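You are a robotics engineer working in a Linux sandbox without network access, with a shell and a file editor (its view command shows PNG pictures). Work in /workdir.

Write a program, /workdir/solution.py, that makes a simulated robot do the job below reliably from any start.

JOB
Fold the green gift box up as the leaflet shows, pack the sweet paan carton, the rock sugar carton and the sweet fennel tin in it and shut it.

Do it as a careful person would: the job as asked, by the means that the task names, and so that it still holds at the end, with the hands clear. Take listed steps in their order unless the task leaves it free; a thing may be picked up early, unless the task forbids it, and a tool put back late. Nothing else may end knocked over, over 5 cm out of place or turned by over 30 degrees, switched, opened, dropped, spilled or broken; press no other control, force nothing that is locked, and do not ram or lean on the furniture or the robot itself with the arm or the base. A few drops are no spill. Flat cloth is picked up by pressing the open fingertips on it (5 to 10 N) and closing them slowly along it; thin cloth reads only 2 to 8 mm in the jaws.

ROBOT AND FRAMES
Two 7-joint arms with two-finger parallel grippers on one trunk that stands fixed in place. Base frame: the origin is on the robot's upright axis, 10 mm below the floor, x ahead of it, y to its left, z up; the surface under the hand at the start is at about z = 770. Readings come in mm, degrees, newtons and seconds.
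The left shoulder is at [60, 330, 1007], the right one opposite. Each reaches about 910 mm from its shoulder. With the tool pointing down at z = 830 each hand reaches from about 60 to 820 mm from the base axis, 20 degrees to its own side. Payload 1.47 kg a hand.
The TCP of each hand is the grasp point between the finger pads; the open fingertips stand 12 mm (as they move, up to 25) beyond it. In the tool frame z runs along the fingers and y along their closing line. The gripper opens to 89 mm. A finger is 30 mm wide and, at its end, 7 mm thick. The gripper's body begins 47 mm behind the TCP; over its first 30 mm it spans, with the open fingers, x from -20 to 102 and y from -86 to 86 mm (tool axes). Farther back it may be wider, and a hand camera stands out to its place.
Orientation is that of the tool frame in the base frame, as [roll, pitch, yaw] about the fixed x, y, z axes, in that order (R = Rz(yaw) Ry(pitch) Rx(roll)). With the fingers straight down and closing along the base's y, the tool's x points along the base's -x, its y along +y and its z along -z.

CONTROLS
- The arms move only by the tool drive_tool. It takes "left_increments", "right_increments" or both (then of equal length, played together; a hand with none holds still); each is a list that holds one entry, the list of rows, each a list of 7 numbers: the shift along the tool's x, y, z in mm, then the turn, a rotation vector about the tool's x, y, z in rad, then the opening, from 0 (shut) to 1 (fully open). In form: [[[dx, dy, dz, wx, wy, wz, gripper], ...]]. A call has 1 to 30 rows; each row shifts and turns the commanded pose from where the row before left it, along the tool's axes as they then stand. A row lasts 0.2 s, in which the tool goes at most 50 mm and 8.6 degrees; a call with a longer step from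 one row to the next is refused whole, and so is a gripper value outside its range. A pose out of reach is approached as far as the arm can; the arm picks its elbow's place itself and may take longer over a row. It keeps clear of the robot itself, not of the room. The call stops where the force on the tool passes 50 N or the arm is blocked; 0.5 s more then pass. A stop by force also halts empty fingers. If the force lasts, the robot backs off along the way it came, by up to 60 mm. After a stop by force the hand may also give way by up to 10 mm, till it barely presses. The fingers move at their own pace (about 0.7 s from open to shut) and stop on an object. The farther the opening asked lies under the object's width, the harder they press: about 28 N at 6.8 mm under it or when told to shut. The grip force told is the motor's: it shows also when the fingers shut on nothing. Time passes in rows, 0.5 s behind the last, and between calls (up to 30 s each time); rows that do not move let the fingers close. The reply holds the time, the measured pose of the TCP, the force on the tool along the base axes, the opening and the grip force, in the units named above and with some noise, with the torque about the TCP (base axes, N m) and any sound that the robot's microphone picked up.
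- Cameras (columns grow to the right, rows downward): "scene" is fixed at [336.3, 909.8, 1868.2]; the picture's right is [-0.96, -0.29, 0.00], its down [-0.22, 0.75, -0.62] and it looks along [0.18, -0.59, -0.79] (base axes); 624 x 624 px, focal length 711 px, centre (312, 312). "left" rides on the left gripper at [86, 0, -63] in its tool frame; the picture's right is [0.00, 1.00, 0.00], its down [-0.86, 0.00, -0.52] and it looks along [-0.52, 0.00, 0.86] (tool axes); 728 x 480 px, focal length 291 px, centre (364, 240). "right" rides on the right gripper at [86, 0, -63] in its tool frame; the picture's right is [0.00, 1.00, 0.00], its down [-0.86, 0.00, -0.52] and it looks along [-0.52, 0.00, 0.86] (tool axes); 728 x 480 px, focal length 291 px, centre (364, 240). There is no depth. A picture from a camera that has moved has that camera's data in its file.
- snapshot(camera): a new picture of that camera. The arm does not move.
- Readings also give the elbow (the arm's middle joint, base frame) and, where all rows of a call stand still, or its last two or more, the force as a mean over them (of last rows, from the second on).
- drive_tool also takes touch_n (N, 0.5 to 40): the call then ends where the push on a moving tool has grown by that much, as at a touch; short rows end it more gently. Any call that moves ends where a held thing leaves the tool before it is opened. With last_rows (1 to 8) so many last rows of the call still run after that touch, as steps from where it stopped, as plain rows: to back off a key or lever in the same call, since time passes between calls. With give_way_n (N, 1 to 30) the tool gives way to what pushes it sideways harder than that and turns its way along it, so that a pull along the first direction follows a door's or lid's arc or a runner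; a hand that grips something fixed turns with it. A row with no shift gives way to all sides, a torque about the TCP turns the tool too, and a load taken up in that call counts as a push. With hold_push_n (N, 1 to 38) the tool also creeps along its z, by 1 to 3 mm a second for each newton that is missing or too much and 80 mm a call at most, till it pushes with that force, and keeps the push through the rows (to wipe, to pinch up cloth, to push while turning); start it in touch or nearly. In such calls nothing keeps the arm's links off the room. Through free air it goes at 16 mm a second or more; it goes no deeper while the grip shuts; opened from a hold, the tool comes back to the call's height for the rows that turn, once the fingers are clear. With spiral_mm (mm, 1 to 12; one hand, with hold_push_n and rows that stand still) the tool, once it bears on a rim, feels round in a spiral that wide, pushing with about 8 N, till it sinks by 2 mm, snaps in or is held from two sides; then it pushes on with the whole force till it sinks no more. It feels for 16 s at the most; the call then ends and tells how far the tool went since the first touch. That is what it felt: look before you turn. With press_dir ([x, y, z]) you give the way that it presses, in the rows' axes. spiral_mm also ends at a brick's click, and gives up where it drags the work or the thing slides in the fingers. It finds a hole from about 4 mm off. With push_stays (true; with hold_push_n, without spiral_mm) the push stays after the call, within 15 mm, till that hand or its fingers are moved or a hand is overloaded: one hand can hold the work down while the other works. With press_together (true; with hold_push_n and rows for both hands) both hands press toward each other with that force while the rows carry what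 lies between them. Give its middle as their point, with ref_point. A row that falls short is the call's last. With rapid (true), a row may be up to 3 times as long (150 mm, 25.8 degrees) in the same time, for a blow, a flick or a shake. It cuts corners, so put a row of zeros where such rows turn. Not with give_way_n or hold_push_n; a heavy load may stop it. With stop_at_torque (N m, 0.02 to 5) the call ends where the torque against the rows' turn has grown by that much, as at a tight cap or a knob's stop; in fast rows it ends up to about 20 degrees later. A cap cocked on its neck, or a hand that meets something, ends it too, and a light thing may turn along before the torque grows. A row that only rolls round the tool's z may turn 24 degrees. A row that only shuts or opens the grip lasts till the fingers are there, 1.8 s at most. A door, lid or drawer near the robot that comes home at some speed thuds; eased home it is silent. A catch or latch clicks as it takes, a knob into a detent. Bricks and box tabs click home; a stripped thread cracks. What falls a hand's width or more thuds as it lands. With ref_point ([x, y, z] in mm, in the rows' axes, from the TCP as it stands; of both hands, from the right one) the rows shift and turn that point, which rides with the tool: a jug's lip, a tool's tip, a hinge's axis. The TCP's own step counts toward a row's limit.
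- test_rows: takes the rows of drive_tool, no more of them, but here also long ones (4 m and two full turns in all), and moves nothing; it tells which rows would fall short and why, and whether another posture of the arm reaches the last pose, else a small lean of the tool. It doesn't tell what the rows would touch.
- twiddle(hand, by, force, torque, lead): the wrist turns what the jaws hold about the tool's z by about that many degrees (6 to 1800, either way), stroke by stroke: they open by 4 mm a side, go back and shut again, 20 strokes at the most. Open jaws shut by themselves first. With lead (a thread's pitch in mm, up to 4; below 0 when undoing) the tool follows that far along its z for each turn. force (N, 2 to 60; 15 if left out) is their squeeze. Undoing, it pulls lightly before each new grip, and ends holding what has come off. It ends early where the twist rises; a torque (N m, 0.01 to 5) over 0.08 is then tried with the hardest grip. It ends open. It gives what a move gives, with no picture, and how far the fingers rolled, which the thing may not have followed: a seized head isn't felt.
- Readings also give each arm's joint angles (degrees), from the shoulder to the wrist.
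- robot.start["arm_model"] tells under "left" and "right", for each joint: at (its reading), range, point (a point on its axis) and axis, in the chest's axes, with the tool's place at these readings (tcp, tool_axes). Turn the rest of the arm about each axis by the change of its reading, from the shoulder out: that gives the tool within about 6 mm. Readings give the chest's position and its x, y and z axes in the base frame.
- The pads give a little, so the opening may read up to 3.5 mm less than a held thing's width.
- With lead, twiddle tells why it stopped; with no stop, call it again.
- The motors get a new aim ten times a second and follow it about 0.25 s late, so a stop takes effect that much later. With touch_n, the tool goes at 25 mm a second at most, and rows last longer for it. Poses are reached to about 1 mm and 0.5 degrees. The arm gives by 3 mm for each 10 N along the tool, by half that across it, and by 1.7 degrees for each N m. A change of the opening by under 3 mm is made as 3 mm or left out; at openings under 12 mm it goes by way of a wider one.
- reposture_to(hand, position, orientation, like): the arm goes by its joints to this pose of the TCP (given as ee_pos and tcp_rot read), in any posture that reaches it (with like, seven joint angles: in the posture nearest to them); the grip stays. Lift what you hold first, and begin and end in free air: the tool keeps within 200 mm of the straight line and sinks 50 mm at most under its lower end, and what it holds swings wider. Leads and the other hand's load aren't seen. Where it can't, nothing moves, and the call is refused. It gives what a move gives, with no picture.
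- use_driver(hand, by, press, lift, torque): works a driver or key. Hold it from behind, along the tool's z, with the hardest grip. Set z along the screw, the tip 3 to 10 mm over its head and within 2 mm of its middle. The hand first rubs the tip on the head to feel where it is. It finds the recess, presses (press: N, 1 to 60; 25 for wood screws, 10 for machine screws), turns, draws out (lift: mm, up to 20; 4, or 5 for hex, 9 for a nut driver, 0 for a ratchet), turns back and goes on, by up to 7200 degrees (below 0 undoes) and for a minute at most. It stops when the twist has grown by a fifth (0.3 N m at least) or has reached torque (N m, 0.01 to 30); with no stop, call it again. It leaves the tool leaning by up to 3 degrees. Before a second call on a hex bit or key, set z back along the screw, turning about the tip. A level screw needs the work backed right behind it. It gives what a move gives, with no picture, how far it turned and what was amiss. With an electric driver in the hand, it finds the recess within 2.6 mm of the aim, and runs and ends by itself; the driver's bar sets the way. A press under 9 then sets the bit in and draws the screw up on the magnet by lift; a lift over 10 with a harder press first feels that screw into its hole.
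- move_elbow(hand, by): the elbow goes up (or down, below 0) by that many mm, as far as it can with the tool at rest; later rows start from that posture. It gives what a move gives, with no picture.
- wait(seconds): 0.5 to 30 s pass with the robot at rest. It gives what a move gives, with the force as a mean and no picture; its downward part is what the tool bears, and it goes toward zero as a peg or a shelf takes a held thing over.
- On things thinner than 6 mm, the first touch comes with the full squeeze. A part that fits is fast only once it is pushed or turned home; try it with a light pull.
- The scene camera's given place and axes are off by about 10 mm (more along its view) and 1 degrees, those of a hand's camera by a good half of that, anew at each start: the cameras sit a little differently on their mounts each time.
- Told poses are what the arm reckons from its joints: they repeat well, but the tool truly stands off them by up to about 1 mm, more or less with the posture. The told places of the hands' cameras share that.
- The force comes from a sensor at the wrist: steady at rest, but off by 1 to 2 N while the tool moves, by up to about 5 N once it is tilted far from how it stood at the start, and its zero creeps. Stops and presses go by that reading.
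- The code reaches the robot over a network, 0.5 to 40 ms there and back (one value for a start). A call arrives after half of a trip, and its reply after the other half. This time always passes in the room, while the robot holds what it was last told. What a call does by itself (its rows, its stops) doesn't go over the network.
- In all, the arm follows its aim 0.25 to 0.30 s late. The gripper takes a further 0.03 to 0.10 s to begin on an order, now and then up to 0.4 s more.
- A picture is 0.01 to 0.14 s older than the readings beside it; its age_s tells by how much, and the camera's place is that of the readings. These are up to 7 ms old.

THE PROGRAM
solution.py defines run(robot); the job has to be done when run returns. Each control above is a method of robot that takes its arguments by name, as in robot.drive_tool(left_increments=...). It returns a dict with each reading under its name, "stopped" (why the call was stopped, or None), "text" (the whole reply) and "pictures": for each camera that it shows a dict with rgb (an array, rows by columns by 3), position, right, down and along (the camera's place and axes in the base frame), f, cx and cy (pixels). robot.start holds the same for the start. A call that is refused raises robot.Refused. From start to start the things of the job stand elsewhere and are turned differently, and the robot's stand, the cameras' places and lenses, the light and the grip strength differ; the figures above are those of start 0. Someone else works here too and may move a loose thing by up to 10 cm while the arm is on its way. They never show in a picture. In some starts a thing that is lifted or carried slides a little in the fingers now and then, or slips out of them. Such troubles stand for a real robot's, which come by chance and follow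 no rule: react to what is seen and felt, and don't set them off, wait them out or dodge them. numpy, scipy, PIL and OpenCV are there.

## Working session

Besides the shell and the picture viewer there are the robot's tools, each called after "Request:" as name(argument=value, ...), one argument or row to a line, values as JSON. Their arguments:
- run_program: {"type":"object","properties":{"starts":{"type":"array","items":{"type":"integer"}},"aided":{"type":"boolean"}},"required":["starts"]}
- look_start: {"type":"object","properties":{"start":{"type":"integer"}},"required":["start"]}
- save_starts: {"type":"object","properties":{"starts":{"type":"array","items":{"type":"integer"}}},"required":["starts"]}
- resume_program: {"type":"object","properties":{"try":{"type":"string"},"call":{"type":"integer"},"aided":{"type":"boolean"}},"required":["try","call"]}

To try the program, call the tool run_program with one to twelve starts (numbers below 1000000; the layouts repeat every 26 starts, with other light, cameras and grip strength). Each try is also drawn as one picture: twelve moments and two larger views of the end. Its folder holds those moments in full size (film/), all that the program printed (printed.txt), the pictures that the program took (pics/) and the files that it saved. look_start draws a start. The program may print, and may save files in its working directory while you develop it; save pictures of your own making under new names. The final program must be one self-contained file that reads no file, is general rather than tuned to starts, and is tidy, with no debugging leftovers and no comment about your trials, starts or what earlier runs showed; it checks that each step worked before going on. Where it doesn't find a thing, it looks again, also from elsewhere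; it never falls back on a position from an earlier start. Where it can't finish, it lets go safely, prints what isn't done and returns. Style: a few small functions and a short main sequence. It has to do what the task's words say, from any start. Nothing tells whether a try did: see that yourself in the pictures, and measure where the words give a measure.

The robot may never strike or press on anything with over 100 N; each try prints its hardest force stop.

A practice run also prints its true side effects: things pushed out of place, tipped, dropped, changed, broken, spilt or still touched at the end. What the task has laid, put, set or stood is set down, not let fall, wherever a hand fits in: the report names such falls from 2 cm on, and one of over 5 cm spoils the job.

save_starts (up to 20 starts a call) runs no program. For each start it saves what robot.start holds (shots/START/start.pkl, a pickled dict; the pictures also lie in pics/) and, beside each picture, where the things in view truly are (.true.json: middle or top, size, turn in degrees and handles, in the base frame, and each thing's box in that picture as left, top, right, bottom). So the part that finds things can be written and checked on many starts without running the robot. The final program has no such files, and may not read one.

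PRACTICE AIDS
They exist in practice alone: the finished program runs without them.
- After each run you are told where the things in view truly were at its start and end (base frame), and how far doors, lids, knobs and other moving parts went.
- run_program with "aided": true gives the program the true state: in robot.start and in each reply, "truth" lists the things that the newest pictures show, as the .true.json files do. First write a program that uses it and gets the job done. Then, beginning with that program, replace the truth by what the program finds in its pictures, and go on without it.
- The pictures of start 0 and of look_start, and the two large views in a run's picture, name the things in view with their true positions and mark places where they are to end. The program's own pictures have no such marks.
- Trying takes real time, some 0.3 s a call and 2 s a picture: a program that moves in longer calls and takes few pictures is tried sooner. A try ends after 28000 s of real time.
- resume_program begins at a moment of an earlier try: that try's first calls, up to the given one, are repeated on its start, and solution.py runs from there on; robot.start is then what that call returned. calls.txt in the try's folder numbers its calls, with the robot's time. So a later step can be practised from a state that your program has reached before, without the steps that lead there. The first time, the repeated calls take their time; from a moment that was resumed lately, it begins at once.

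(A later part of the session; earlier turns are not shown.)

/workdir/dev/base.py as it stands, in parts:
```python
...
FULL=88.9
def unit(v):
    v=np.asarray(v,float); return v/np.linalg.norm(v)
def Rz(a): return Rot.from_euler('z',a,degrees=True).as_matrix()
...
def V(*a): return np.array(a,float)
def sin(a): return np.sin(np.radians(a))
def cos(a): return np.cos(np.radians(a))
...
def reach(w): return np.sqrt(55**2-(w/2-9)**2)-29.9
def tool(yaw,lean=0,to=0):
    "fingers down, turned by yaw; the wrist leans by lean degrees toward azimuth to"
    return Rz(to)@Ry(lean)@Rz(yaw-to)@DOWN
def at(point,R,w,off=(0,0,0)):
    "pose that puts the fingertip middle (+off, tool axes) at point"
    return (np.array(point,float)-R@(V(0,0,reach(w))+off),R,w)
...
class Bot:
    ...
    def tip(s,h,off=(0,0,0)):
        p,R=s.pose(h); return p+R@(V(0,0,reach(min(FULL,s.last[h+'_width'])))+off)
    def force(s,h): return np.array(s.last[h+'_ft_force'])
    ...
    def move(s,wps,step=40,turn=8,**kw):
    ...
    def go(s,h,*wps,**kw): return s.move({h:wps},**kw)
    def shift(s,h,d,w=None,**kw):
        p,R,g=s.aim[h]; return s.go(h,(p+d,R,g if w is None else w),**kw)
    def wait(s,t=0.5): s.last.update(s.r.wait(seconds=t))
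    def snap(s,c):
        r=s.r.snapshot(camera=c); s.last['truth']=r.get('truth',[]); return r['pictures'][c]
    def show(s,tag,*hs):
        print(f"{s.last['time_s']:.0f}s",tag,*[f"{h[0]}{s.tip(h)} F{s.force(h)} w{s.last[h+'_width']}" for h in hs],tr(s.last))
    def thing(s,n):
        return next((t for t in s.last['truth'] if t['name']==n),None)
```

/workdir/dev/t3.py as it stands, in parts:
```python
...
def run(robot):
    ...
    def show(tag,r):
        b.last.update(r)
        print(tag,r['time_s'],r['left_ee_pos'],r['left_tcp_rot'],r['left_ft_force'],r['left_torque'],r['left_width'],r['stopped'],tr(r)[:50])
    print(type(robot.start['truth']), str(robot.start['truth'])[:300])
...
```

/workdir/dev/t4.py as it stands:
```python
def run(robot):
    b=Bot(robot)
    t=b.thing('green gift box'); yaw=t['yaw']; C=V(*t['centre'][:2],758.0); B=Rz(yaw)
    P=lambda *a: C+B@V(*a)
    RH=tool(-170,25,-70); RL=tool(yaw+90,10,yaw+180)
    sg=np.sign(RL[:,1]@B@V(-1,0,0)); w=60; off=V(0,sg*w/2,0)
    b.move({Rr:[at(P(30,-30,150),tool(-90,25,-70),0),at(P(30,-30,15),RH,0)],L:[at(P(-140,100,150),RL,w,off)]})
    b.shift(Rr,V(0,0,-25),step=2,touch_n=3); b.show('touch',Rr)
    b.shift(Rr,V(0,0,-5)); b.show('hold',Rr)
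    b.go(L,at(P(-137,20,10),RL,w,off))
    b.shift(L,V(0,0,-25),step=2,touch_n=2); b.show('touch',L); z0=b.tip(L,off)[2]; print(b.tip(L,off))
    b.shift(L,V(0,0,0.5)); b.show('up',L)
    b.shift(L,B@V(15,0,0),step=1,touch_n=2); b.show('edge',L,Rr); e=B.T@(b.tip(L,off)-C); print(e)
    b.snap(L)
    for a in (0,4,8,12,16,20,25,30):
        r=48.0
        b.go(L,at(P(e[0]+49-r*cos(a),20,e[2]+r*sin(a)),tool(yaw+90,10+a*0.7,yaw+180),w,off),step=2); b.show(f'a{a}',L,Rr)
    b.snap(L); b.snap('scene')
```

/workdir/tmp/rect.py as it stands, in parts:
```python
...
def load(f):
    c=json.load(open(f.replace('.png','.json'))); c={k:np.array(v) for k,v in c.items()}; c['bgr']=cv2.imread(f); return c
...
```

Request:
run_program(
  starts=[9],
  aided=true,
)

```text
start 9: the program ran to its end; ended at 24 s after 18 calls; force stops 0; side effects: none; picture: runs/006_start9/film.png
truly, at the start (base frame, mm): green gift box middle [563.0, 159.0, 759.0], turned -2.0 degrees; sweet paan carton middle [508.0, -202.0, 776.0], turned 73.0 degrees; green gift box inside top [563.0, 161.0, 761.0], turned -2.0 degrees; rock sugar carton middle [582.0, -240.0, 776.0], turned 73.0 degrees; sweet fennel tin middle [604.0, -134.0, 776.0], turned 73.0 degrees; sweets board middle [556.0, -180.0, 762.0], turned 73.0 degrees; green gift box left side middle [457.0, 163.0, 759.0], turned to -0.0 degrees (shut 90.0, open 0.0); green gift box left back ear middle [461.0, 259.0, 759.0], turned to 0.0 degrees (shut 90.0, open 0.0); green gift box left front ear middle [453.0, 66.0, 759.0], turned to -0.0 degrees (shut 90.0, open 0.0); green gift box back wall middle [567.0, 255.0, 759.0], turned to -0.0 degrees (shut 90.0, open 0.0); green gift box front wall middle [559.0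, 63.0, 759.0], turned to -0.0 degrees (shut 90.0, open 0.0); green gift box wall top middle [558.0, 35.0, 759.0], turned to -0.0 degrees (shut 90.0, open 0.0); green gift box inner wall middle [557.0, 7.0, 759.0], turned to 0.0 degrees (shut 90.0, open 0.0); green gift box left lid wing middle [475.0, 353.0, 759.0], turned to 0.0 degrees (shut 90.0, open 0.0); green gift box lid middle [571.0, 346.0, 759.0], turned to 0.0 degrees (shut 90.0, open 0.0); green gift box right side middle [669.0, 155.0, 759.0], turned to -0.0 degrees (shut 90.0, open 0.0)
truly, at the end (base frame, mm): green gift box middle [573.0, 159.0, 759.0], turned -2.0 degrees; sweet paan carton middle [508.0, -202.0, 776.0], turned 73.0 degrees; green gift box inside top [573.0, 161.0, 761.0], turned -2.0 degrees; rock sugar carton middle [582.0, -240.0, 776.0], turned 73.0 degrees; green gift box left side middle [467.0, 162.0, 759.0], turned to -0.0 degrees (shut 90.0, open 0.0); green gift box left back ear middle [470.0, 258.0, 759.0], turned to 0.0 degrees (shut 90.0, open 0.0); green gift box left front ear middle [464.0, 65.0, 759.0], turned to 0.0 degrees (shut 90.0, open 0.0); green gift box back wall middle [575.0, 255.0, 759.0], turned to -0.0 degrees (shut 90.0, open 0.0); green gift box front wall middle [570.0, 63.0, 759.0], turned to 0.0 degrees (shut 90.0, open 0.0); green gift box wall top middle [569.0, 35.0, 759.0], turned to -0.0 degrees (shut 90.0, open 0.0); green gift box right front ear middle [676.0, 59.0, 759.0], turned to 0.0 degrees (shut 90.0, open 0.0); green gift box inner wall middle [568.0, 8.0, 759.0], turned to -0.0 degrees (shut 90.0, open 0.0); green gift box right side middle [679.0, 156.0, 759.0], turned to 0.0 degrees (shut 90.0, open 0.0); green gift box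 left lid wing middle [483.0, 352.0, 759.0], turned to -0.0 degrees (shut 90.0, open 0.0); green gift box lid middle [578.0, 346.0, 759.0], turned to 0.0 degrees (shut 90.0, open 0.0); green gift box right back ear middle [681.0, 252.0, 759.0], turned to 0.0 degrees (shut 90.0, open 0.0)
truly, parts that move: green gift box left side turns from 90 (shut) to 0 (open) degrees: -0 at the start, -0 to -0 on the way, -0 at the end; green gift box left back ear turns from 90 (shut) to 0 (open) degrees: 0 at the start, 0 to 0 on the way, 0 at the end; green gift box left front ear turns from 90 (shut) to 0 (open) degrees: -0 at the start, -0 to -0 on the way, 0 at the end; green gift box back wall turns from 90 (shut) to 0 (open) degrees: -0 at the start, -0 to -0 on the way, -0 at the end; green gift box front wall turns from 90 (shut) to 0 (open) degrees: -0 at the start, -0 to -0 on the way, 0 at the end; green gift box wall top turns from 90 (shut) to 0 (open) degrees: -0 at the start, -0 to -0 on the way, -0 at the end; green gift box inner wall turns from 90 (shut) to 0 (open) degrees: 0 at the start, 0 to 0 on the way, -0 at the end; green gift box left lid wing turns from 90 (shut) to 0 (open) degrees: 0 at the start, 0 to 0 on the way, -0 at the end
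   !! ['right hand out of reach, approached as far as the arm can: row 12 (row 12: joint 1 at its end (1 is at the shoulder); short by 15.0 mm and 4.0 degrees)']
6s touch r[585.1 114.5 887. ] F[ 0.  -0.4  0.2] w0.0 [563, 159, 759] y-2 t0
7s hold r[584.7 114.3 881.7] F[ 0.1 -0.2  0.5] w0.0 [563, 159, 759] y-2 t0
10s touch l[456.3 182.5 764. ] F[-0.2  0.3  1. ] w60.1 [563, 159, 759] y-2 t0
[426.8 183.5 758.8]
11s up l[456.5 182.5 764. ] F[-0.2  0.   0.7] w60.1 [563, 159, 759] y-2 t0
15s edge l[471.8 182.1 764. ] F[0.  0.3 0.2] w60.1 r[584.6 114.5 881.9] F[-0.1 -0.2  0.2] w0.0 [571, 159, 759] y-2 t0
[-121.5   19.8    0.8]
16s a0 l[472.7 182.4 764. ] F[0.1 0.  0.4] w60.1 r[584.6 114.6 882. ] F[ 0.1 -0.2  0.2] w0.0 [572, 159, 759] y-2 t0
17s a4 l[472.5 182.1 768.6] F[-0.1  0.3  0. ] w59.6 r[584.6 114.6 881.9] F[ 0.  -0.4  0.1] w0.0 [573, 159, 759] y-2 t0
18s a8 l[472.8 181.7 773. ] F[-0.3  0.4 -0.5] w59.6 r[584.7 114.6 882. ] F[ 0.  -0.3  0. ] w0.0 [573, 159, 759] y-2 t0
19s a12 l[472.7 182.1 778.2] F[-0.4 -0.2  0.4] w59.6 r[584.6 114.6 881.9] F[ 0.1 -0.1  0.4] w0.0 [573, 159, 759] y-2 t0
20s a16 l[473.4 182.5 782. ] F[ 0.  -0.1 -0.5] w59.6 r[584.6 114.7 882. ] F[ 0.  -0.3  0.3] w0.0 [573, 159, 759] y-2 t0
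21s a20 l[473.9 182.2 786.6] F[ 0.   0.5 -0.5] w59.6 r[584.7 114.6 881.8] F[ 0.1 -0.1 -0.1] w0.0 [573, 159, 759] y-2 t0
23s a25 l[475.3 182.2 791.7] F[ 0.1  0.2 -0.1] w59.6 r[584.7 114.5 881.9] F[-0.1 -0.5  0.2] w0.0 [573, 159, 759] y-2 t0
24s a30 l[476.1 181.5 797.8] F[0.6 0.7 0.1] w59.6 r[584.7 114.6 882. ] F[ 0.  -0.4  0.4] w0.0 [573, 159, 759] y-2 t0
```

```bash
cd /workdir; cat >> dev/base.py <<'E'

def rodr(a,t):
    K=np.array([[0,-a[2],a[1]],[a[2],0,-a[0]],[-a[1],a[0],0]]); return np.eye(3)+np.sin(t)*K+(1-np.cos(t))*K@K
class Arm:
    def __init__(s,start,h):
        m=start['arm_model'][h]; o=np.array(start['chest position'])
        s.q0=np.array(m['at']); s.lim=np.array(m['range']); s.pt=np.array(m['point'])+o; s.ax=np.array([unit(a) for a in m['axis']])
        s.tcp=np.array(m['tcp'])+o; s.R0=Rot.from_euler('xyz',start[h+'_tcp_rot'],degrees=True).as_matrix(); s.sg=1 if h==Rr else -1
    def fk(s,q):
        R=np.eye(3); t=np.zeros(3); pts=[]; axs=[]
        for a,p,d in zip(s.ax,s.pt,np.radians(q-s.q0)):
            pts.append(R@p+t); axs.append(R@a); Q=rodr(a,d); t=t+R@(p-Q@p); R=R@Q
        return R@s.tcp+t,R@s.R0,np.array(pts),np.array(axs)
    def ik(s,p,R,q=None):
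        if q is None:
            w=p-247*R[:,2]-s.pt[0]; az=np.degrees(np.arctan2(w[1],w[0])); yaw=np.degrees(np.arctan2(-R[0,1]-R[1,0],R[1,1]-R[0,0]))
            q=V(s.sg*az,20,0,100,0,50,(s.sg*(az-yaw))%360-180)
        q=np.array(q,float)
        for i in range(60):
            t,Q,pts,axs=s.fk(q)
            e=np.r_[(p-t)/300,Rot.from_matrix(R@Q.T).as_rotvec()]
            J=np.vstack([np.cross(axs,t-pts).T/300,axs.T]); Ji=J.T@np.linalg.inv(J@J.T+1e-3*np.eye(6))
            null=(np.eye(7)-Ji@J)@V(0,0,-np.radians(q[2]),0,0,0,0)*(i<30)
            d=np.degrees(Ji@e+null); q+=d*min(1,15/max(1e-9,abs(d).max()))
            if abs(d).max()<0.02: break
        return q,np.linalg.norm(e)*300
def repost(b,h,pose):
    p,R,w=pose; q,e=Arm(b.r.start,h).ik(p,R)
    r=b.r.reposture_to(hand=h,position=[float(x) for x in p],orientation=[float(x) for x in Rot.from_matrix(R).as_euler('xyz',degrees=True)],like=[float(x) for x in q])
    b.last.update(r); b.aim[h]=(p,R,b.aim[h][2]); print('repost',h,q,round(e,1),r[h+'_joint angles'],p-r[h+'_ee_pos'],r['stopped'])
E
cat > tmp/k.py <<'E'
exec(open('dev/base.py').read())
d=pickle.load(open('shots/0/start.pkl','rb'))
A={h:Arm(d,h) for h in (L,Rr)}
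print(A[L].fk(V(49.4, 32.0, -38.2, 116.8, 29.9, 41.1, 12.2))[0],A[Rr].fk(V(163.2, -112.9, -49.5, 120.2, -92.6, 135.7, -175.3))[0])
for lean in (0,15,30,45):
  for y in (100,200,250,300,350):
    p,R,w=at(V(480,y,760),tool(-150,lean,-90),0)
    print(lean,y,*A[Rr].ik(p,R))
for lean in (0,15,30,45,60):
  for x in (300,400,500):
    p,R,w=at(V(x,300,760),tool(180,lean,180),0)
    print(lean,x,*A[L].ik(p,R))
E
python3 tmp/k.py
```

```text
[562.  215.9 772.6] [398.4 -51.4 918.7]
0 100 [45.7 37.8  0.  94.9  0.1 47.3 15.6] 0.003980462283640886
0 200 [51.6 53.3  0.  67.4  0.  59.2 21.5] 0.01959039578513725
0 250 [54.1 67.8 -0.  41.2  0.  71.  24. ] 0.0030558468329156606
0 300 [56.3 84.6 -0.3 10.6  0.4 83.1 26.2] 28.117825633409296
0 350 [58.3 85.3 -0.3 10.   0.4 80.8 28.2] 62.72408460973031
15 100 [ 43.   32.4   0.  107.6  21.3  31.4  -4.5] 0.0003386955022548395
15 200 [49.1 44.3  0.  87.4 16.  37.9  7.3] 0.00032624629717097205
15 250 [51.6 52.1  0.  73.6 13.6 43.3 12.6] 0.00030270966965509593
15 300 [53.8 63.2  0.  53.6 11.3 51.6 17.7] 0.0002510792736067939
15 350 [55.2 85.8  6.2 12.4  2.4 68.8 24.4] 16.13703350747167
30 100 [ 41.4  30.9   0.  113.   57.   26.6 -38.6] 0.00035298171036647055
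30 200 [ 48.2  40.9   0.   97.3  48.2  26.6 -22.7] 0.0005362164395838195
30 250 [ 50.8  47.1   0.   87.2  42.2  28.1 -13.9] 0.0004633511341560446
30 300 [53.  54.5  0.  74.5 35.6 31.2 -4.7] 0.00039221829696393023
30 350 [54.7 64.7  0.  56.6 28.7 37.   4.9] 0.0003454750813796131
45 100 [ 37.   31.7   0.  114.9  86.5  34.5 -69. ] 0.00021928977320465916
45 200 [ 45.8  40.8   0.  100.3  84.2  29.7 -57.9] 0.0002851845571991307
45 250 [ 49.4  46.3   0.   91.4  80.3  27.9 -50.3] 0.00032859688663887756
45 300 [ 52.4  52.7   0.   81.   74.   26.7 -40.9] 0.0004256139575345429
45 350 [ 54.8  60.6   0.   68.2  65.1  26.7 -29.1] 0.0004996770262835244
0 300 [  7.1 -22.3  -0.  174.5   0.   27.8   7. ] 0.008759455467200163
0 400 [  5.   -2.2  -0.  155.3   0.   26.9   5. ] 0.02336684531246507
0 500 [  3.9  13.1   0.  134.8   0.   32.    3.8] 0.011342323919194434
15 300 [  6.  -32.6   0.  188.   -9.    9.8  14.7] 0.0009500167900805295
15 400 [  2.8  -6.6   0.  168.4 -12.5   3.3  15.2] 0.0016440774109440146
15 500 [  3.4   8.4  -0.  149.   -6.4   7.6   9.5] 0.0010628434246614201
30 300 [ 31.8 -11.    0.  195.6  28.1 -34.    4.3] 0.002642690838412407
30 400 [ 12.3   1.5   0.  177.8  12.5 -29.3  -0.3] 0.0005668341414929818
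30 500 [  8.2  11.8  -0.  159.2  11.4 -21.1  -3.6] 0.0005419766006586199
45 300 [ -60.8 -105.9  130.1  190.4  -11.7  -92.3  119.9] 3.276499369790055
45 400 [ 12.8  29.1   0.  178.7   9.5 -72.3   6.2] 0.0005072444987122906
45 500 [  8.1  25.6  -0.  163.5   7.1 -54.    1.5] 0.0001282152209329108
60 300 [   1.6  -86.2    0.   209.3 -156.8    3.4  157.6] 0.0008481762072836766
60 400 [  11.5    0.     0.   177.3 -168.2   57.4  179.3] 0.00031255375254208467
60 500 [  8.5  46.1  -0.  159.5   7.4 -85.4   3.7] 0.0003576203423138178
```

```bash
cd /workdir; python3 - <<'E'
s=open('dev/t4.py').read()
s=s.replace("    b.move({Rr:[at(P(30,-30,150),tool(-90,25,-70),0),at(P(30,-30,15),RH,0)],L:[at(P(-140,100,150),RL,w,off)]})\n","""    repost(b,Rr,at(P(30,-130,150),RH,0)); repost(b,L,at(P(-140,100,150),RL,w,off))
    b.move({Rr:[at(P(30,-30,15),RH,0)],L:[at(P(-140,100,150),RL,w,off)]})
""")
open('dev/t4.py','w').write(s)
E
cat dev/base.py dev/t4.py > solution.py
```

```text
(no output)
```

Request:
run_program(
  starts=[9],
  aided=true,
)

```text
start 9: the program ran to its end; ended at 26 s after 20 calls; force stops 0; side effects: giftbox is still touched; picture: runs/007_start9/film.png
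truly, at the start (base frame, mm): green gift box middle [563.0, 159.0, 759.0], turned -2.0 degrees; sweet paan carton middle [508.0, -202.0, 776.0], turned 73.0 degrees; green gift box inside top [563.0, 161.0, 761.0], turned -2.0 degrees; rock sugar carton middle [582.0, -240.0, 776.0], turned 73.0 degrees; sweet fennel tin middle [604.0, -134.0, 776.0], turned 73.0 degrees; sweets board middle [556.0, -180.0, 762.0], turned 73.0 degrees; green gift box left side middle [457.0, 163.0, 759.0], turned to -0.0 degrees (shut 90.0, open 0.0); green gift box left back ear middle [461.0, 259.0, 759.0], turned to 0.0 degrees (shut 90.0, open 0.0); green gift box left front ear middle [453.0, 66.0, 759.0], turned to -0.0 degrees (shut 90.0, open 0.0); green gift box back wall middle [567.0, 255.0, 759.0], turned to -0.0 degrees (shut 90.0, open 0.0); green gift box front wall middle [559.0, 63.0, 759.0], turned to -0.0 degrees (shut 90.0, open 0.0); green gift box wall top middle [558.0, 35.0, 759.0], turned to -0.0 degrees (shut 90.0, open 0.0); green gift box inner wall middle [557.0, 7.0, 759.0], turned to 0.0 degrees (shut 90.0, open 0.0); green gift box left lid wing middle [475.0, 353.0, 759.0], turned to 0.0 degrees (shut 90.0, open 0.0); green gift box lid middle [571.0, 346.0, 759.0], turned to 0.0 degrees (shut 90.0, open 0.0); green gift box right side middle [669.0, 155.0, 759.0], turned to -0.0 degrees (shut 90.0, open 0.0)
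truly, at the end (base frame, mm): green gift box middle [565.0, 159.0, 759.0], turned -2.0 degrees; sweet paan carton middle [508.0, -202.0, 776.0], turned 73.0 degrees; green gift box inside top [565.0, 160.0, 761.0], turned -2.0 degrees; green gift box left side middle [459.0, 163.0, 759.0], turned to -0.0 degrees (shut 90.0, open 0.0); green gift box front wall middle [562.0, 63.0, 759.0], turned to 0.0 degrees (shut 90.0, open 0.0); green gift box right side middle [671.0, 155.0, 759.0], turned to 0.0 degrees (shut 90.0, open 0.0); green gift box wall top middle [561.0, 35.0, 759.0], turned to -0.0 degrees (shut 90.0, open 0.0); green gift box left back ear middle [463.0, 259.0, 759.0], turned to 0.0 degrees (shut 90.0, open 0.0); green gift box right front ear middle [668.0, 57.0, 759.0], turned to 0.0 degrees (shut 90.0, open 0.0); green gift box inner wall middle [560.0, 7.0, 759.0], turned to -0.0 degrees (shut 90.0, open 0.0); green gift box left front ear middle [456.0, 66.0, 759.0], turned to 0.0 degrees (shut 90.0, open 0.0); green gift box back wall middle [569.0, 255.0, 759.0], turned to -0.0 degrees (shut 90.0, open 0.0); green gift box right back ear middle [675.0, 250.0, 759.0], turned to 0.0 degrees (shut 90.0, open 0.0); green gift box left lid wing middle [477.0, 353.0, 759.0], turned to 0.0 degrees (shut 90.0, open 0.0); green gift box lid middle [573.0, 346.0, 759.0], turned to 0.0 degrees (shut 90.0, open 0.0); green gift box right lid wing middle [668.0, 345.0, 759.0], turned to 0.0 degrees (shut 90.0, open 0.0)
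truly, parts that move: green gift box left side turns from 90 (shut) to 0 (open) degrees: -0 at the start, -0 to -0 on the way, -0 at the end; green gift box left back ear turns from 90 (shut) to 0 (open) degrees: 0 at the start, 0 to 0 on the way, 0 at the end; green gift box left front ear turns from 90 (shut) to 0 (open) degrees: -0 at the start, -0 to -0 on the way, 0 at the end; green gift box back wall turns from 90 (shut) to 0 (open) degrees: -0 at the start, -0 to -0 on the way, -0 at the end; green gift box front wall turns from 90 (shut) to 0 (open) degrees: -0 at the start, -0 to -0 on the way, 0 at the end; green gift box wall top turns from 90 (shut) to 0 (open) degrees: -0 at the start, -0 to -0 on the way, -0 at the end; green gift box inner wall turns from 90 (shut) to 0 (open) degrees: 0 at the start, 0 to 0 on the way, -0 at the end; green gift box left lid wing turns from 90 (shut) to 0 (open) degrees: 0 at the start, 0 to 0 on the way, 0 at the end
repost right [25.1 32.4  0.  81.7 27.4 66.2  3.8] 0.0 [25.1, 32.5, 0.0, 81.5, 27.4, 66.3, 3.7] [-0.4 -0.1  0.1] None
repost left [ 10.3 -18.3  -0.  144.2  -2.1  44.3 -80.3] 0.0 [10.7, -18.4, -0.4, 144.1, -2.2, 44.4, -80.0] [ 0.3 -0.4 -0.4] None
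9s touch r[592.2 128.4 763.3] F[0.2 0.  1. ] w0.0 [564, 159, 759] y-2 t0
10s hold r[592.  128.5 762.3] F[-0.5 -0.1  5.3] w0.0 [564, 159, 759] y-2 t0
14s touch l[455.2 182.6 764. ] F[0.  0.4 0.6] w60.1 [564, 159, 759] y-2 t0
[425.7 183.6 758.8]
14s up l[455.2 182.5 764. ] F[0.1 0.3 0.5] w60.1 [564, 159, 759] y-2 t0
17s edge l[466.  182.3 764. ] F[-0.2  0.1  0.1] w60.1 r[592.6 127.9 763.4] F[ 0.6 -0.1  1.6] w0.0 [565, 159, 759] y-2 t0
[-127.3   19.9    0.8]
18s a0 l[465.7 182.4 763.8] F[-0.1  0.4  0.3] w60.1 r[592.6 127.9 763.5] F[ 0.1 -0.5  0.9] w0.0 [565, 159, 759] y-2 t0
19s a4 l[465.5 182.7 768.1] F[-0.2  0.2  0.2] w60.1 r[592.6 128.2 763.6] F[-0.1 -0.3  0.7] w0.0 [565, 159, 759] y-2 t0
20s a8 l[465.6 182.5 772.7] F[0.1 0.4 0. ] w60.1 r[592.7 128.2 763.6] F[ 0.2 -0.2  0.5] w0.0 [565, 159, 759] y-2 t0
22s a12 l[466.3 182.4 778.3] F[-0.4  0.2 -0.3] w60.1 r[592.7 128.1 763.5] F[ 0.4 -0.2  0.7] w0.0 [565, 159, 759] y-2 t0
23s a16 l[466.6 182.1 782. ] F[ 0.2  0.1 -0.3] w60.1 r[592.7 128.1 763.5] F[-0.1 -0.4  0.6] w0.0 [565, 159, 759] y-2 t0
24s a20 l[466.7 182.4 786.4] F[-0.2  0.3 -0.3] w60.1 r[592.7 128.2 763.5] F[-0.5 -0.5  0.8] w0.0 [565, 159, 759] y-2 t0
25s a25 l[468.4 182.8 792.2] F[0.  0.  0.1] w60.1 r[592.7 128.1 763.6] F[ 0.1 -0.1  0.6] w0.0 [565, 159, 759] y-2 t0
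26s a30 l[469.9 182.7 797.8] F[0.6 0.4 0.1] w60.1 r[592.7 128.1 763.5] F[ 0.  -0.1  0.7] w0.0 [565, 159, 759] y-2 t0
```

```bash
cd /workdir; cat >> dev/base.py <<'E'
def hold(b,h,n,d=(0,0,-1),rows=5):
    p,R,w=b.aim[h]
    r=b.r.drive_tool(**{h+'_increments':[[[0,0,0,0,0,0,float(w/FULL)]]*rows]},hold_push_n=n,push_stays=True,press_dir=[float(x) for x in R.T@unit(d)]); b.last.update(r)
    print('   hold',r['stopped'],[l for l in r['text'].split('\n') if not l.startswith(('time_s','left_','right_','chest','left joints','right joints'))])
E
cat > dev/t4.py <<'E'
def run(robot):
    b=Bot(robot)
    t=b.thing('green gift box'); yaw=t['yaw']; C=V(*t['centre'][:2],758.0); B=Rz(yaw)
    P=lambda *a: C+B@V(*a)
    RH=tool(-170,25,-80); RL=tool(yaw+90,10,yaw+180)
    sg=np.sign(RL[:,1]@B@V(-1,0,0)); w=60; off=V(0,sg*w/2,0)
    repost(b,Rr,at(P(30,-130,150),RH,0)); repost(b,L,at(P(-140,100,150),RL,w,off))
    b.move({Rr:[at(P(30,-20,15),RH,0)],L:[at(P(-137,0,10),RL,w,off)]})
    b.shift(L,V(0,0,-25),step=2,touch_n=2); b.show('touch',L); z0=b.tip(L,off)[2]; print(b.tip(L,off))
    b.shift(Rr,V(0,0,-25),step=2,touch_n=3); b.show('touch',Rr)
    hold(b,Rr,20); b.show('hold',Rr)
    b.wait(1); b.show('hold',Rr)
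    for i in range(14):
        b.shift(L,B@V(1,0,0)); b.show('edge',L,Rr)
        if b.force(L)[0]<-4: break
    e=B.T@(b.aim[L][0]+RL@(V(0,0,reach(w))+off)-C); print(e)
    b.snap(L)
    for a in (2,4,8,12,16,20,25,30):
        r=49.0
        b.go(L,at(P(e[0]+49-r*cos(a),0,e[2]+r*sin(a)),tool(yaw+90,10+a*0.5,yaw+180),w,off),step=2); b.show(f'a{a}',L)
    b.snap(L); b.snap('scene')
E
cat dev/base.py dev/t4.py > solution.py
```

```text
(no output)
```

Request:
run_program(
  starts=[9],
  aided=true,
)

```text
start 9: the program ran to its end; ended at 34 s after 32 calls; force stops 0; side effects: giftbox is still touched; picture: runs/008_start9/film.png
truly, at the start (base frame, mm): green gift box middle [563.0, 159.0, 759.0], turned -2.0 degrees; sweet paan carton middle [508.0, -202.0, 776.0], turned 73.0 degrees; green gift box inside top [563.0, 161.0, 761.0], turned -2.0 degrees; rock sugar carton middle [582.0, -240.0, 776.0], turned 73.0 degrees; sweet fennel tin middle [604.0, -134.0, 776.0], turned 73.0 degrees; sweets board middle [556.0, -180.0, 762.0], turned 73.0 degrees; green gift box left side middle [457.0, 163.0, 759.0], turned to -0.0 degrees (shut 90.0, open 0.0); green gift box left back ear middle [461.0, 259.0, 759.0], turned to 0.0 degrees (shut 90.0, open 0.0); green gift box left front ear middle [453.0, 66.0, 759.0], turned to -0.0 degrees (shut 90.0, open 0.0); green gift box back wall middle [567.0, 255.0, 759.0], turned to -0.0 degrees (shut 90.0, open 0.0); green gift box front wall middle [559.0, 63.0, 759.0], turned to -0.0 degrees (shut 90.0, open 0.0); green gift box wall top middle [558.0, 35.0, 759.0], turned to -0.0 degrees (shut 90.0, open 0.0); green gift box inner wall middle [557.0, 7.0, 759.0], turned to 0.0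 degrees (shut 90.0, open 0.0); green gift box left lid wing middle [475.0, 353.0, 759.0], turned to 0.0 degrees (shut 90.0, open 0.0); green gift box lid middle [571.0, 346.0, 759.0], turned to 0.0 degrees (shut 90.0, open 0.0); green gift box right side middle [669.0, 155.0, 759.0], turned to -0.0 degrees (shut 90.0, open 0.0)
truly, at the end (base frame, mm): green gift box middle [566.0, 161.0, 759.0], turned -2.0 degrees; sweet paan carton middle [508.0, -202.0, 776.0], turned 73.0 degrees; green gift box inside top [566.0, 163.0, 761.0], turned -2.0 degrees; green gift box left side middle [460.0, 165.0, 759.0], turned to -0.0 degrees (shut 90.0, open 0.0); green gift box front wall middle [562.0, 65.0, 759.0], turned to 0.0 degrees (shut 90.0, open 0.0); green gift box right side middle [672.0, 157.0, 759.0], turned to 0.0 degrees (shut 90.0, open 0.0); green gift box wall top middle [561.0, 37.0, 759.0], turned to -0.0 degrees (shut 90.0, open 0.0); green gift box right front ear middle [668.0, 60.0, 759.0], turned to 0.0 degrees (shut 90.0, open 0.0); green gift box left front ear middle [456.0, 68.0, 759.0], turned to 0.0 degrees (shut 90.0, open 0.0); green gift box left back ear middle [464.0, 261.0, 759.0], turned to 0.0 degrees (shut 90.0, open 0.0); green gift box inner wall middle [560.0, 10.0, 759.0], turned to -0.0 degrees (shut 90.0, open 0.0); green gift box back wall middle [570.0, 257.0, 759.0], turned to 0.0 degrees (shut 90.0, open 0.0); green gift box right back ear middle [675.0, 253.0, 759.0], turned to 0.0 degrees (shut 90.0, open 0.0); green gift box left lid wing middle [478.0, 355.0, 759.0], turned to 0.0 degrees (shut 90.0, open 0.0); green gift box lid middle [573.0, 348.0, 759.0], turned to -0.0 degrees (shut 90.0, open 0.0); green gift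 box right lid wing middle [669.0, 348.0, 759.0], turned to 0.0 degrees (shut 90.0, open 0.0)
truly, parts that move: green gift box left side turns from 90 (shut) to 0 (open) degrees: -0 at the start, -0 to -0 on the way, -0 at the end; green gift box left back ear turns from 90 (shut) to 0 (open) degrees: 0 at the start, 0 to 0 on the way, 0 at the end; green gift box left front ear turns from 90 (shut) to 0 (open) degrees: -0 at the start, -0 to -0 on the way, 0 at the end; green gift box back wall turns from 90 (shut) to 0 (open) degrees: -0 at the start, -0 to -0 on the way, 0 at the end; green gift box front wall turns from 90 (shut) to 0 (open) degrees: -0 at the start, -0 to -0 on the way, 0 at the end; green gift box wall top turns from 90 (shut) to 0 (open) degrees: -0 at the start, -0 to -0 on the way, -0 at the end; green gift box inner wall turns from 90 (shut) to 0 (open) degrees: 0 at the start, 0 to 0 on the way, -0 at the end; green gift box left lid wing turns from 90 (shut) to 0 (open) degrees: 0 at the start, 0 to 0 on the way, 0 at the end
.4  1.5] w0.0 [564, 159, 759] y-2 t0
   hold None []
13s hold r[594.4 139.8 760.9] F[-5.8 -4.8 19. ] w0.0 [565, 161, 759] y-2 t0
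15s hold r[594.5 139.8 760.9] F[-5.5 -4.5 18.8] w0.0 [565, 161, 759] y-2 t0
15s edge l[456.1 162.7 764.7] F[-0.1 -0.1  0. ] w59.6 r[594.5 139.9 760.9] F[-5.6 -4.7 18.8] w0.0 [565, 161, 759] y-2 t0
16s edge l[457.6 162.  764. ] F[-0.2  0.4 -0.2] w59.6 r[594.6 139.9 760.9] F[-5.4 -4.5 18.6] w0.0 [565, 161, 759] y-2 t0
17s edge l[458.3 162.3 764.4] F[-0.1  0.1 -0.1] w59.6 r[594.6 139.9 760.9] F[-5.4 -4.4 18.7] w0.0 [565, 161, 759] y-2 t0
18s edge l[458.9 162.6 764.5] F[-0.1  0.2 -0.2] w59.6 r[594.6 139.9 760.9] F[-5.3 -4.3 18.9] w0.0 [565, 161, 759] y-2 t0
19s edge l[459.8 162.4 764.2] F[-0.2  0.2 -0.3] w59.6 r[594.7 139.9 760.9] F[-5.4 -4.5 18.7] w0.0 [565, 161, 759] y-2 t0
19s edge l[461.3 161.7 764.5] F[ 0.  -0.3  0.1] w59.6 r[594.7 140.  760.9] F[-5.4 -4.1 18.9] w0.0 [565, 161, 759] y-2 t0
20s edge l[462.3 161.9 764.1] F[0.5 0.2 0. ] w59.6 r[594.7 140.  760.9] F[-5.2 -4.3 18.5] w0.0 [566, 161, 759] y-2 t0
21s edge l[463.4 162.3 764.5] F[ 0.1 -0.1  0.6] w59.6 r[594.7 140.  760.9] F[-5.4 -4.7 19. ] w0.0 [566, 161, 759] y-2 t0
22s edge l[464.5 162.4 764.1] F[0.3 0.1 0.4] w59.6 r[594.8 140.  760.8] F[-5.3 -4.9 20.1] w0.0 [566, 161, 759] y-2 t0
22s edge l[465.4 161.8 764.3] F[0.6 0.8 0.9] w59.6 r[594.9 140.  760.8] F[-5.2 -4.7 19.9] w0.0 [566, 161, 759] y-2 t0
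23s edge l[465.7 161.7 764.2] F[-0.5 -0.1  2.2] w60.1 r[594.9 140.1 760.8] F[-5.1 -4.4 19.5] w0.0 [566, 161, 759] y-2 t0
24s edge l[466.7 161.7 765. ] F[-1.9  0.4  4.5] w60.1 r[594.9 140.1 760.8] F[-5.1 -4.  19.6] w0.0 [566, 161, 759] y-2 t0
25s edge l[467.  161.7 765.3] F[-3.2  0.6  5.7] w60.5 r[594.9 140.1 760.8] F[-4.7 -4.2 19.7] w0.0 [566, 161, 759] y-2 t0
25s edge l[468.2 161.7 766.1] F[-3.5  0.   6.1] w60.5 r[594.9 140.1 760.8] F[-4.7 -4.3 19.8] w0.0 [566, 161, 759] y-2 t0
[-123.    -0.     1.1]
26s a2 l[469.4 161.9 767.2] F[-1.2  0.4  3. ] w60.1 [566, 161, 759] y-2 t0
27s a4 l[469.9 162.  768.2] F[0.1 0.  0. ] w59.6 [566, 161, 759] y-2 t0
28s a8 l[469.4 161.7 773.1] F[0.2 0.2 0.3] w59.6 [566, 161, 759] y-2 t0
30s a12 l[469.6 161.5 777.6] F[0.1 0.  0.2] w59.6 [566, 161, 759] y-2 t0
31s a16 l[470.1 161.9 781.3] F[-0.1  0.1 -0.1] w59.6 [566, 161, 759] y-2 t0
32s a20 l[470.9 161.7 785.6] F[0.3 0.3 0.1] w59.6 [566, 161, 759] y-2 t0
33s a25 l[472.  161.8 790.9] F[0.2 0.3 0. ] w59.6 [566, 161, 759] y-2 t0
34s a30 l[473.7 161.7 796.1] F[0.3 0.3 0. ] w59.6 [566, 161, 759] y-2 t0
```

```bash
cd /workdir; cat > dev/t5.py <<'E'
def run(robot):
    b=Bot(robot)
    t=b.thing('green gift box'); yaw=t['yaw']; C=V(*t['centre'][:2],758.0); B=Rz(yaw)
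    P=lambda *a: C+B@V(*a)
    repost(b,L,at(P(-170,0,100),tool(90),FULL))
    for w,lean,to in ((FULL,0,0),(60,0,0),(30,0,0),(0,0,0),(0,10,0),(0,25,0),(0,40,0),(30,25,0),(0,10,90),(0,25,90),(0,40,90)):
        R=tool(90,lean,to)
        b.go(L,at(P(-185,0,12+(w/2+8)*sin(lean)),R,w)); b.wait(); f0=b.force(L)
        b.shift(L,V(0,0,-25),step=1,touch_n=1.5); s=[]
        for i in range(5):
            s.append(f"{b.tip(L)[2]:.1f}:{(b.force(L)-f0)[2]:.1f}"); b.shift(L,V(0,0,-1.5))
        print(w,lean,to,b.last['left_width'],*s); b.shift(L,V(0,0,25))
    RH=tool(-170,15,-80)
    repost(b,Rr,at(P(30,-130,150),RH,0)); b.go(Rr,at(P(40,-10,15),RH,0))
    b.shift(Rr,V(0,0,-25),step=2,touch_n=3); hold(b,Rr,20); b.show('hold',Rr)
    RL=tool(yaw+90,0,yaw+180); sg=np.sign(RL[:,1]@B@V(-1,0,0)); w=0; off=V(0,-sg*7,0)
    b.go(L,at(P(-134,0,25),RL,w,off),at(P(-134,0,10),RL,w,off)); b.go(L,at(P(-134,0,-0.5),RL,w,off),step=2); b.show('down',L)
    for i in range(12):
        b.shift(L,B@V(1,0,0)); b.show('edge',L)
        if b.force(L)[0]<-6: break
    for i in range(6):
        b.shift(L,B@V(i*0.15,0,2)); b.show('up',L)
E
cat dev/base.py dev/t5.py > solution.py
```

```text
(no output)
```

Request:
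run_program(
  starts=[9],
  aided=true,
)

```text
start 9: the program ran to its end; ended at 153 s after 124 calls; force stops 0; side effects: giftbox is still touched; picture: runs/009_start9/film.png
truly, at the start (base frame, mm): green gift box middle [563.0, 159.0, 759.0], turned -2.0 degrees; sweet paan carton middle [508.0, -202.0, 776.0], turned 73.0 degrees; green gift box inside top [563.0, 161.0, 761.0], turned -2.0 degrees; rock sugar carton middle [582.0, -240.0, 776.0], turned 73.0 degrees; sweet fennel tin middle [604.0, -134.0, 776.0], turned 73.0 degrees; sweets board middle [556.0, -180.0, 762.0], turned 73.0 degrees; green gift box left side middle [457.0, 163.0, 759.0], turned to -0.0 degrees (shut 90.0, open 0.0); green gift box left back ear middle [461.0, 259.0, 759.0], turned to 0.0 degrees (shut 90.0, open 0.0); green gift box left front ear middle [453.0, 66.0, 759.0], turned to -0.0 degrees (shut 90.0, open 0.0); green gift box back wall middle [567.0, 255.0, 759.0], turned to -0.0 degrees (shut 90.0, open 0.0); green gift box front wall middle [559.0, 63.0, 759.0], turned to -0.0 degrees (shut 90.0, open 0.0); green gift box wall top middle [558.0, 35.0, 759.0], turned to -0.0 degrees (shut 90.0, open 0.0); green gift box inner wall middle [557.0, 7.0, 759.0], turned to 0.0 degrees (shut 90.0, open 0.0); green gift box left lid wing middle [475.0, 353.0, 759.0], turned to 0.0 degrees (shut 90.0, open 0.0); green gift box lid middle [571.0, 346.0, 759.0], turned to 0.0 degrees (shut 90.0, open 0.0); green gift box right side middle [669.0, 155.0, 759.0], turned to -0.0 degrees (shut 90.0, open 0.0)
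truly, at the end (base frame, mm): green gift box middle [567.0, 162.0, 759.0], turned -2.0 degrees; sweet paan carton middle [508.0, -202.0, 776.0], turned 73.0 degrees; green gift box inside top [567.0, 164.0, 761.0], turned -2.0 degrees; rock sugar carton middle [582.0, -240.0, 776.0], turned 73.0 degrees; sweet fennel tin middle [604.0, -134.0, 776.0], turned 73.0 degrees; green gift box left side middle [461.0, 166.0, 759.0], turned to 0.1 degrees (shut 90.0, open 0.0); green gift box right side middle [673.0, 158.0, 759.0], turned to 0.0 degrees (shut 90.0, open 0.0); green gift box front wall middle [563.0, 66.0, 759.0], turned to 0.0 degrees (shut 90.0, open 0.0); green gift box left front ear middle [457.0, 69.0, 759.0], turned to 0.0 degrees (shut 90.0, open 0.0); green gift box right front ear middle [669.0, 60.0, 759.0], turned to 0.0 degrees (shut 90.0, open 0.0); green gift box left back ear middle [465.0, 262.0, 759.0], turned to 0.0 degrees (shut 90.0, open 0.0); green gift box wall top middle [562.0, 38.0, 759.0], turned to -0.0 degrees (shut 90.0, open 0.0); green gift box back wall middle [571.0, 258.0, 759.0], turned to 0.0 degrees (shut 90.0, open 0.0); green gift box right back ear middle [677.0, 253.0, 759.0], turned to 0.0 degrees (shut 90.0, open 0.0); green gift box inner wall middle [561.0, 10.0, 759.0], turned to -0.0 degrees (shut 90.0, open 0.0); green gift box left lid wing middle [479.0, 356.0, 759.0], turned to 0.0 degrees (shut 90.0, open 0.0)
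truly, parts that move: green gift box left side turns from 90 (shut) to 0 (open) degrees: -0 at the start, -0 to 6.2 on the way, 0.1 at the end; green gift box left back ear turns from 90 (shut) to 0 (open) degrees: 0 at the start, 0 to 0 on the way, 0 at the end; green gift box left front ear turns from 90 (shut) to 0 (open) degrees: -0 at the start, -0 to -0 on the way, 0 at the end; green gift box back wall turns from 90 (shut) to 0 (open) degrees: -0 at the start, -0 to -0 on the way, 0 at the end; green gift box front wall turns from 90 (shut) to 0 (open) degrees: -0 at the start, -0 to -0 on the way, 0 at the end; green gift box wall top turns from 90 (shut) to 0 (open) degrees: -0 at the start, -0 to -0 on the way, -0 at the end; green gift box inner wall turns from 90 (shut) to 0 (open) degrees: 0 at the start, 0 to 0 on the way, -0 at the end; green gift box left lid wing turns from 90 (shut) to 0 (open) degrees: 0 at the start, 0 to 0 on the way, 0 at the end
 left [ 26.4 -10.4   0.  145.4  -0.   44.9 -63.6] 0.0 [28.3, -10.4, -1.8, 145.5, -0.7, 44.9, -62.7] [-0.2  0.2 -0.3] None
88.9 0 0 90.0 757.8:0.3 757.6:2.3 756.5:4.8 756.5:5.9 755.5:8.0
60 0 0 61.6 757.9:0.3 757.7:2.6 757.1:5.7 756.7:7.2 756.2:8.9
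30 0 0 30.8 757.9:0.6 757.9:2.8 757.4:5.4 757.2:8.0 756.9:9.5
0 0 0 0.0 745.2:0.2 743.0:0.0 742.0:0.1 741.1:-0.1 738.9:0.1
0 10 0 0.0 747.3:-0.3 745.9:1.6 744.3:0.7 743.2:0.2 741.3:2.1
0 25 0 0.0 754.2:-0.1 753.9:2.1 753.7:6.0 752.0:8.3 751.5:9.7
0 40 0 0.0 757.7:0.0 757.7:3.3 757.5:8.2 757.5:12.4 757.5:15.3
30 25 0 30.8 766.6:-0.1 766.4:1.9 764.8:3.2 764.3:4.7 763.3:5.5
0 10 90 0.0 745.5:-0.4 744.6:-0.1 742.6:0.1 741.5:0.3 740.1:0.1
0 25 90 0.0 747.9:0.5 746.6:0.4 744.3:0.7 743.3:0.5 742.6:0.5
0 40 90 0.0 749.6:-0.1 748.6:0.4 746.4:-0.1 745.6:-0.1 743.6:-0.7
repost right [29.  30.3  0.  83.6 16.  62.1 12. ] 0.0 [28.7, 30.3, 0.4, 83.6, 15.9, 62.1, 12.1] [-0.2  0.1  0.1] None
   hold None []
135s hold r[605.1 149.5 760.6] F[-4.6 -4.3 19.1] w0.0 [566, 161, 759] y-2 t0
138s down l[420.4 162.3 757.8] F[-1.   0.1  2. ] w0.0 [566, 161, 759] y-2 t0
139s edge l[420.9 162.4 757.8] F[-1.5  0.1  3.2] w0.0 [566, 161, 759] y-2 t0
140s edge l[422.4 162.9 757.7] F[-1.4 -0.5  2.5] w0.0 [566, 161, 759] y-2 t0
141s edge l[422.8 162.9 757.7] F[-1.4 -0.3  2.8] w0.0 [566, 161, 759] y-2 t0
142s edge l[424.8 162.4 757.7] F[-1.4  0.5  2.4] w0.0 [566, 161, 759] y-2 t0
142s edge l[425.1 162.4 757.7] F[-1.7  0.3  2.2] w0.0 [566, 161, 759] y-2 t0
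143s edge l[425.8 162.3 757.7] F[-1.6  0.2  2.2] w0.0 [566, 161, 759] y-2 t0
144s edge l[427.5 162.6 757.8] F[-1.8 -0.1  2.9] w0.0 [566, 161, 759] y-2 t0
144s edge l[427.9 162.6 757.8] F[-1.7 -0.2  2.9] w0.0 [566, 161, 759] y-2 t0
145s edge l[429.2 162.6 757.6] F[-1.9  0.   3. ] w0.0 [566, 161, 759] y-2 t0
146s edge l[429.5 162.6 757.6] F[-1.4 -0.3  3.1] w0.0 [566, 161, 759] y-2 t0
147s edge l[429.9 162.6 757.7] F[-3.2 -0.6  4. ] w0.0 [566, 161, 759] y-2 t0
148s edge l[430.1 162.7 757.7] F[-6.   1.1  5.6] w0.0 [566, 162, 759] y-2 t0
148s up l[430.2 162.7 757.7] F[-3.2  0.2  0.6] w0.0 [566, 162, 759] y-2 t0
149s up l[430.5 162.6 759.1] F[-3.   0.  -0.8] w0.0 [567, 162, 759] y-2 t0 Lside:2
150s up l[430.7 162.9 761.9] F[-2.9  0.4 -1.2] w0.0 [567, 162, 759] y-2 t0 Lside:5
151s up l[431.3 163.1 763.2] F[-3.8  0.2 -1.2] w0.0 [567, 162, 759] y-2 t0 Lside:6
152s up l[432.8 162.4 766.2] F[ 0.2 -0.1 -0.1] w0.0 [567, 162, 759] y-2 t0
153s up l[433.9 162.7 768.7] F[-0.1  0.1  0.1] w0.0 [567, 162, 759] y-2 t0
```

```bash
cd /workdir; cat > dev/t6.py <<'E'
def run(robot):
    b=Bot(robot)
    t=b.thing('green gift box'); yaw=t['yaw']; C=V(*t['centre'][:2],757.8); B=Rz(yaw)
    P=lambda *a: C+B@V(*a)
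    RH=tool(-170,15,-80)
    repost(b,L,at(P(-140,0,100),tool(90),FULL))
    repost(b,Rr,at(P(30,-130,150),RH,0)); b.go(Rr,at(P(50,-10,15),RH,0))
    b.shift(Rr,V(0,0,-25),step=2,touch_n=3); hold(b,Rr,25); b.show('hold',Rr)
    w=70; RL=tool(yaw+90,4,yaw+180); sg=np.sign(RL[:,1]@B@V(-1,0,0)); off=V(0,sg*w/2,0)
    C[:2]=b.thing('green gift box')['centre'][:2]
    b.go(L,at(P(-134,0,25),RL,w,off),at(P(-134,0,10),RL,w,off)); b.go(L,at(P(-134,0,0),RL,w,off),step=2); b.show('down',L)
    for i in range(14):
        b.shift(L,B@V(1,0,0)); b.show('edge',L)
        if b.force(L)[0]<-10: break
    e=B.T@(b.aim[L][0]+RL@(V(0,0,reach(w))+off)-C); print(e); r=-81.5-e[0]
    for a in (2,4,8,12,16,20,25,30,35,40,45):
        b.go(L,at(P(-81.5-r*cos(a),0,r*sin(a)),tool(yaw+90,4+a*0.3,yaw+180),w,off),step=2); b.show(f'a{a}',L)
    b.shift(L,B@V(-30,0,0),step=5); b.show('free',L); b.wait(5); b.show('free',L)
    b.snap(L); b.snap('scene')
E
cat dev/base.py dev/t6.py > solution.py
```

```text
(no output)
```

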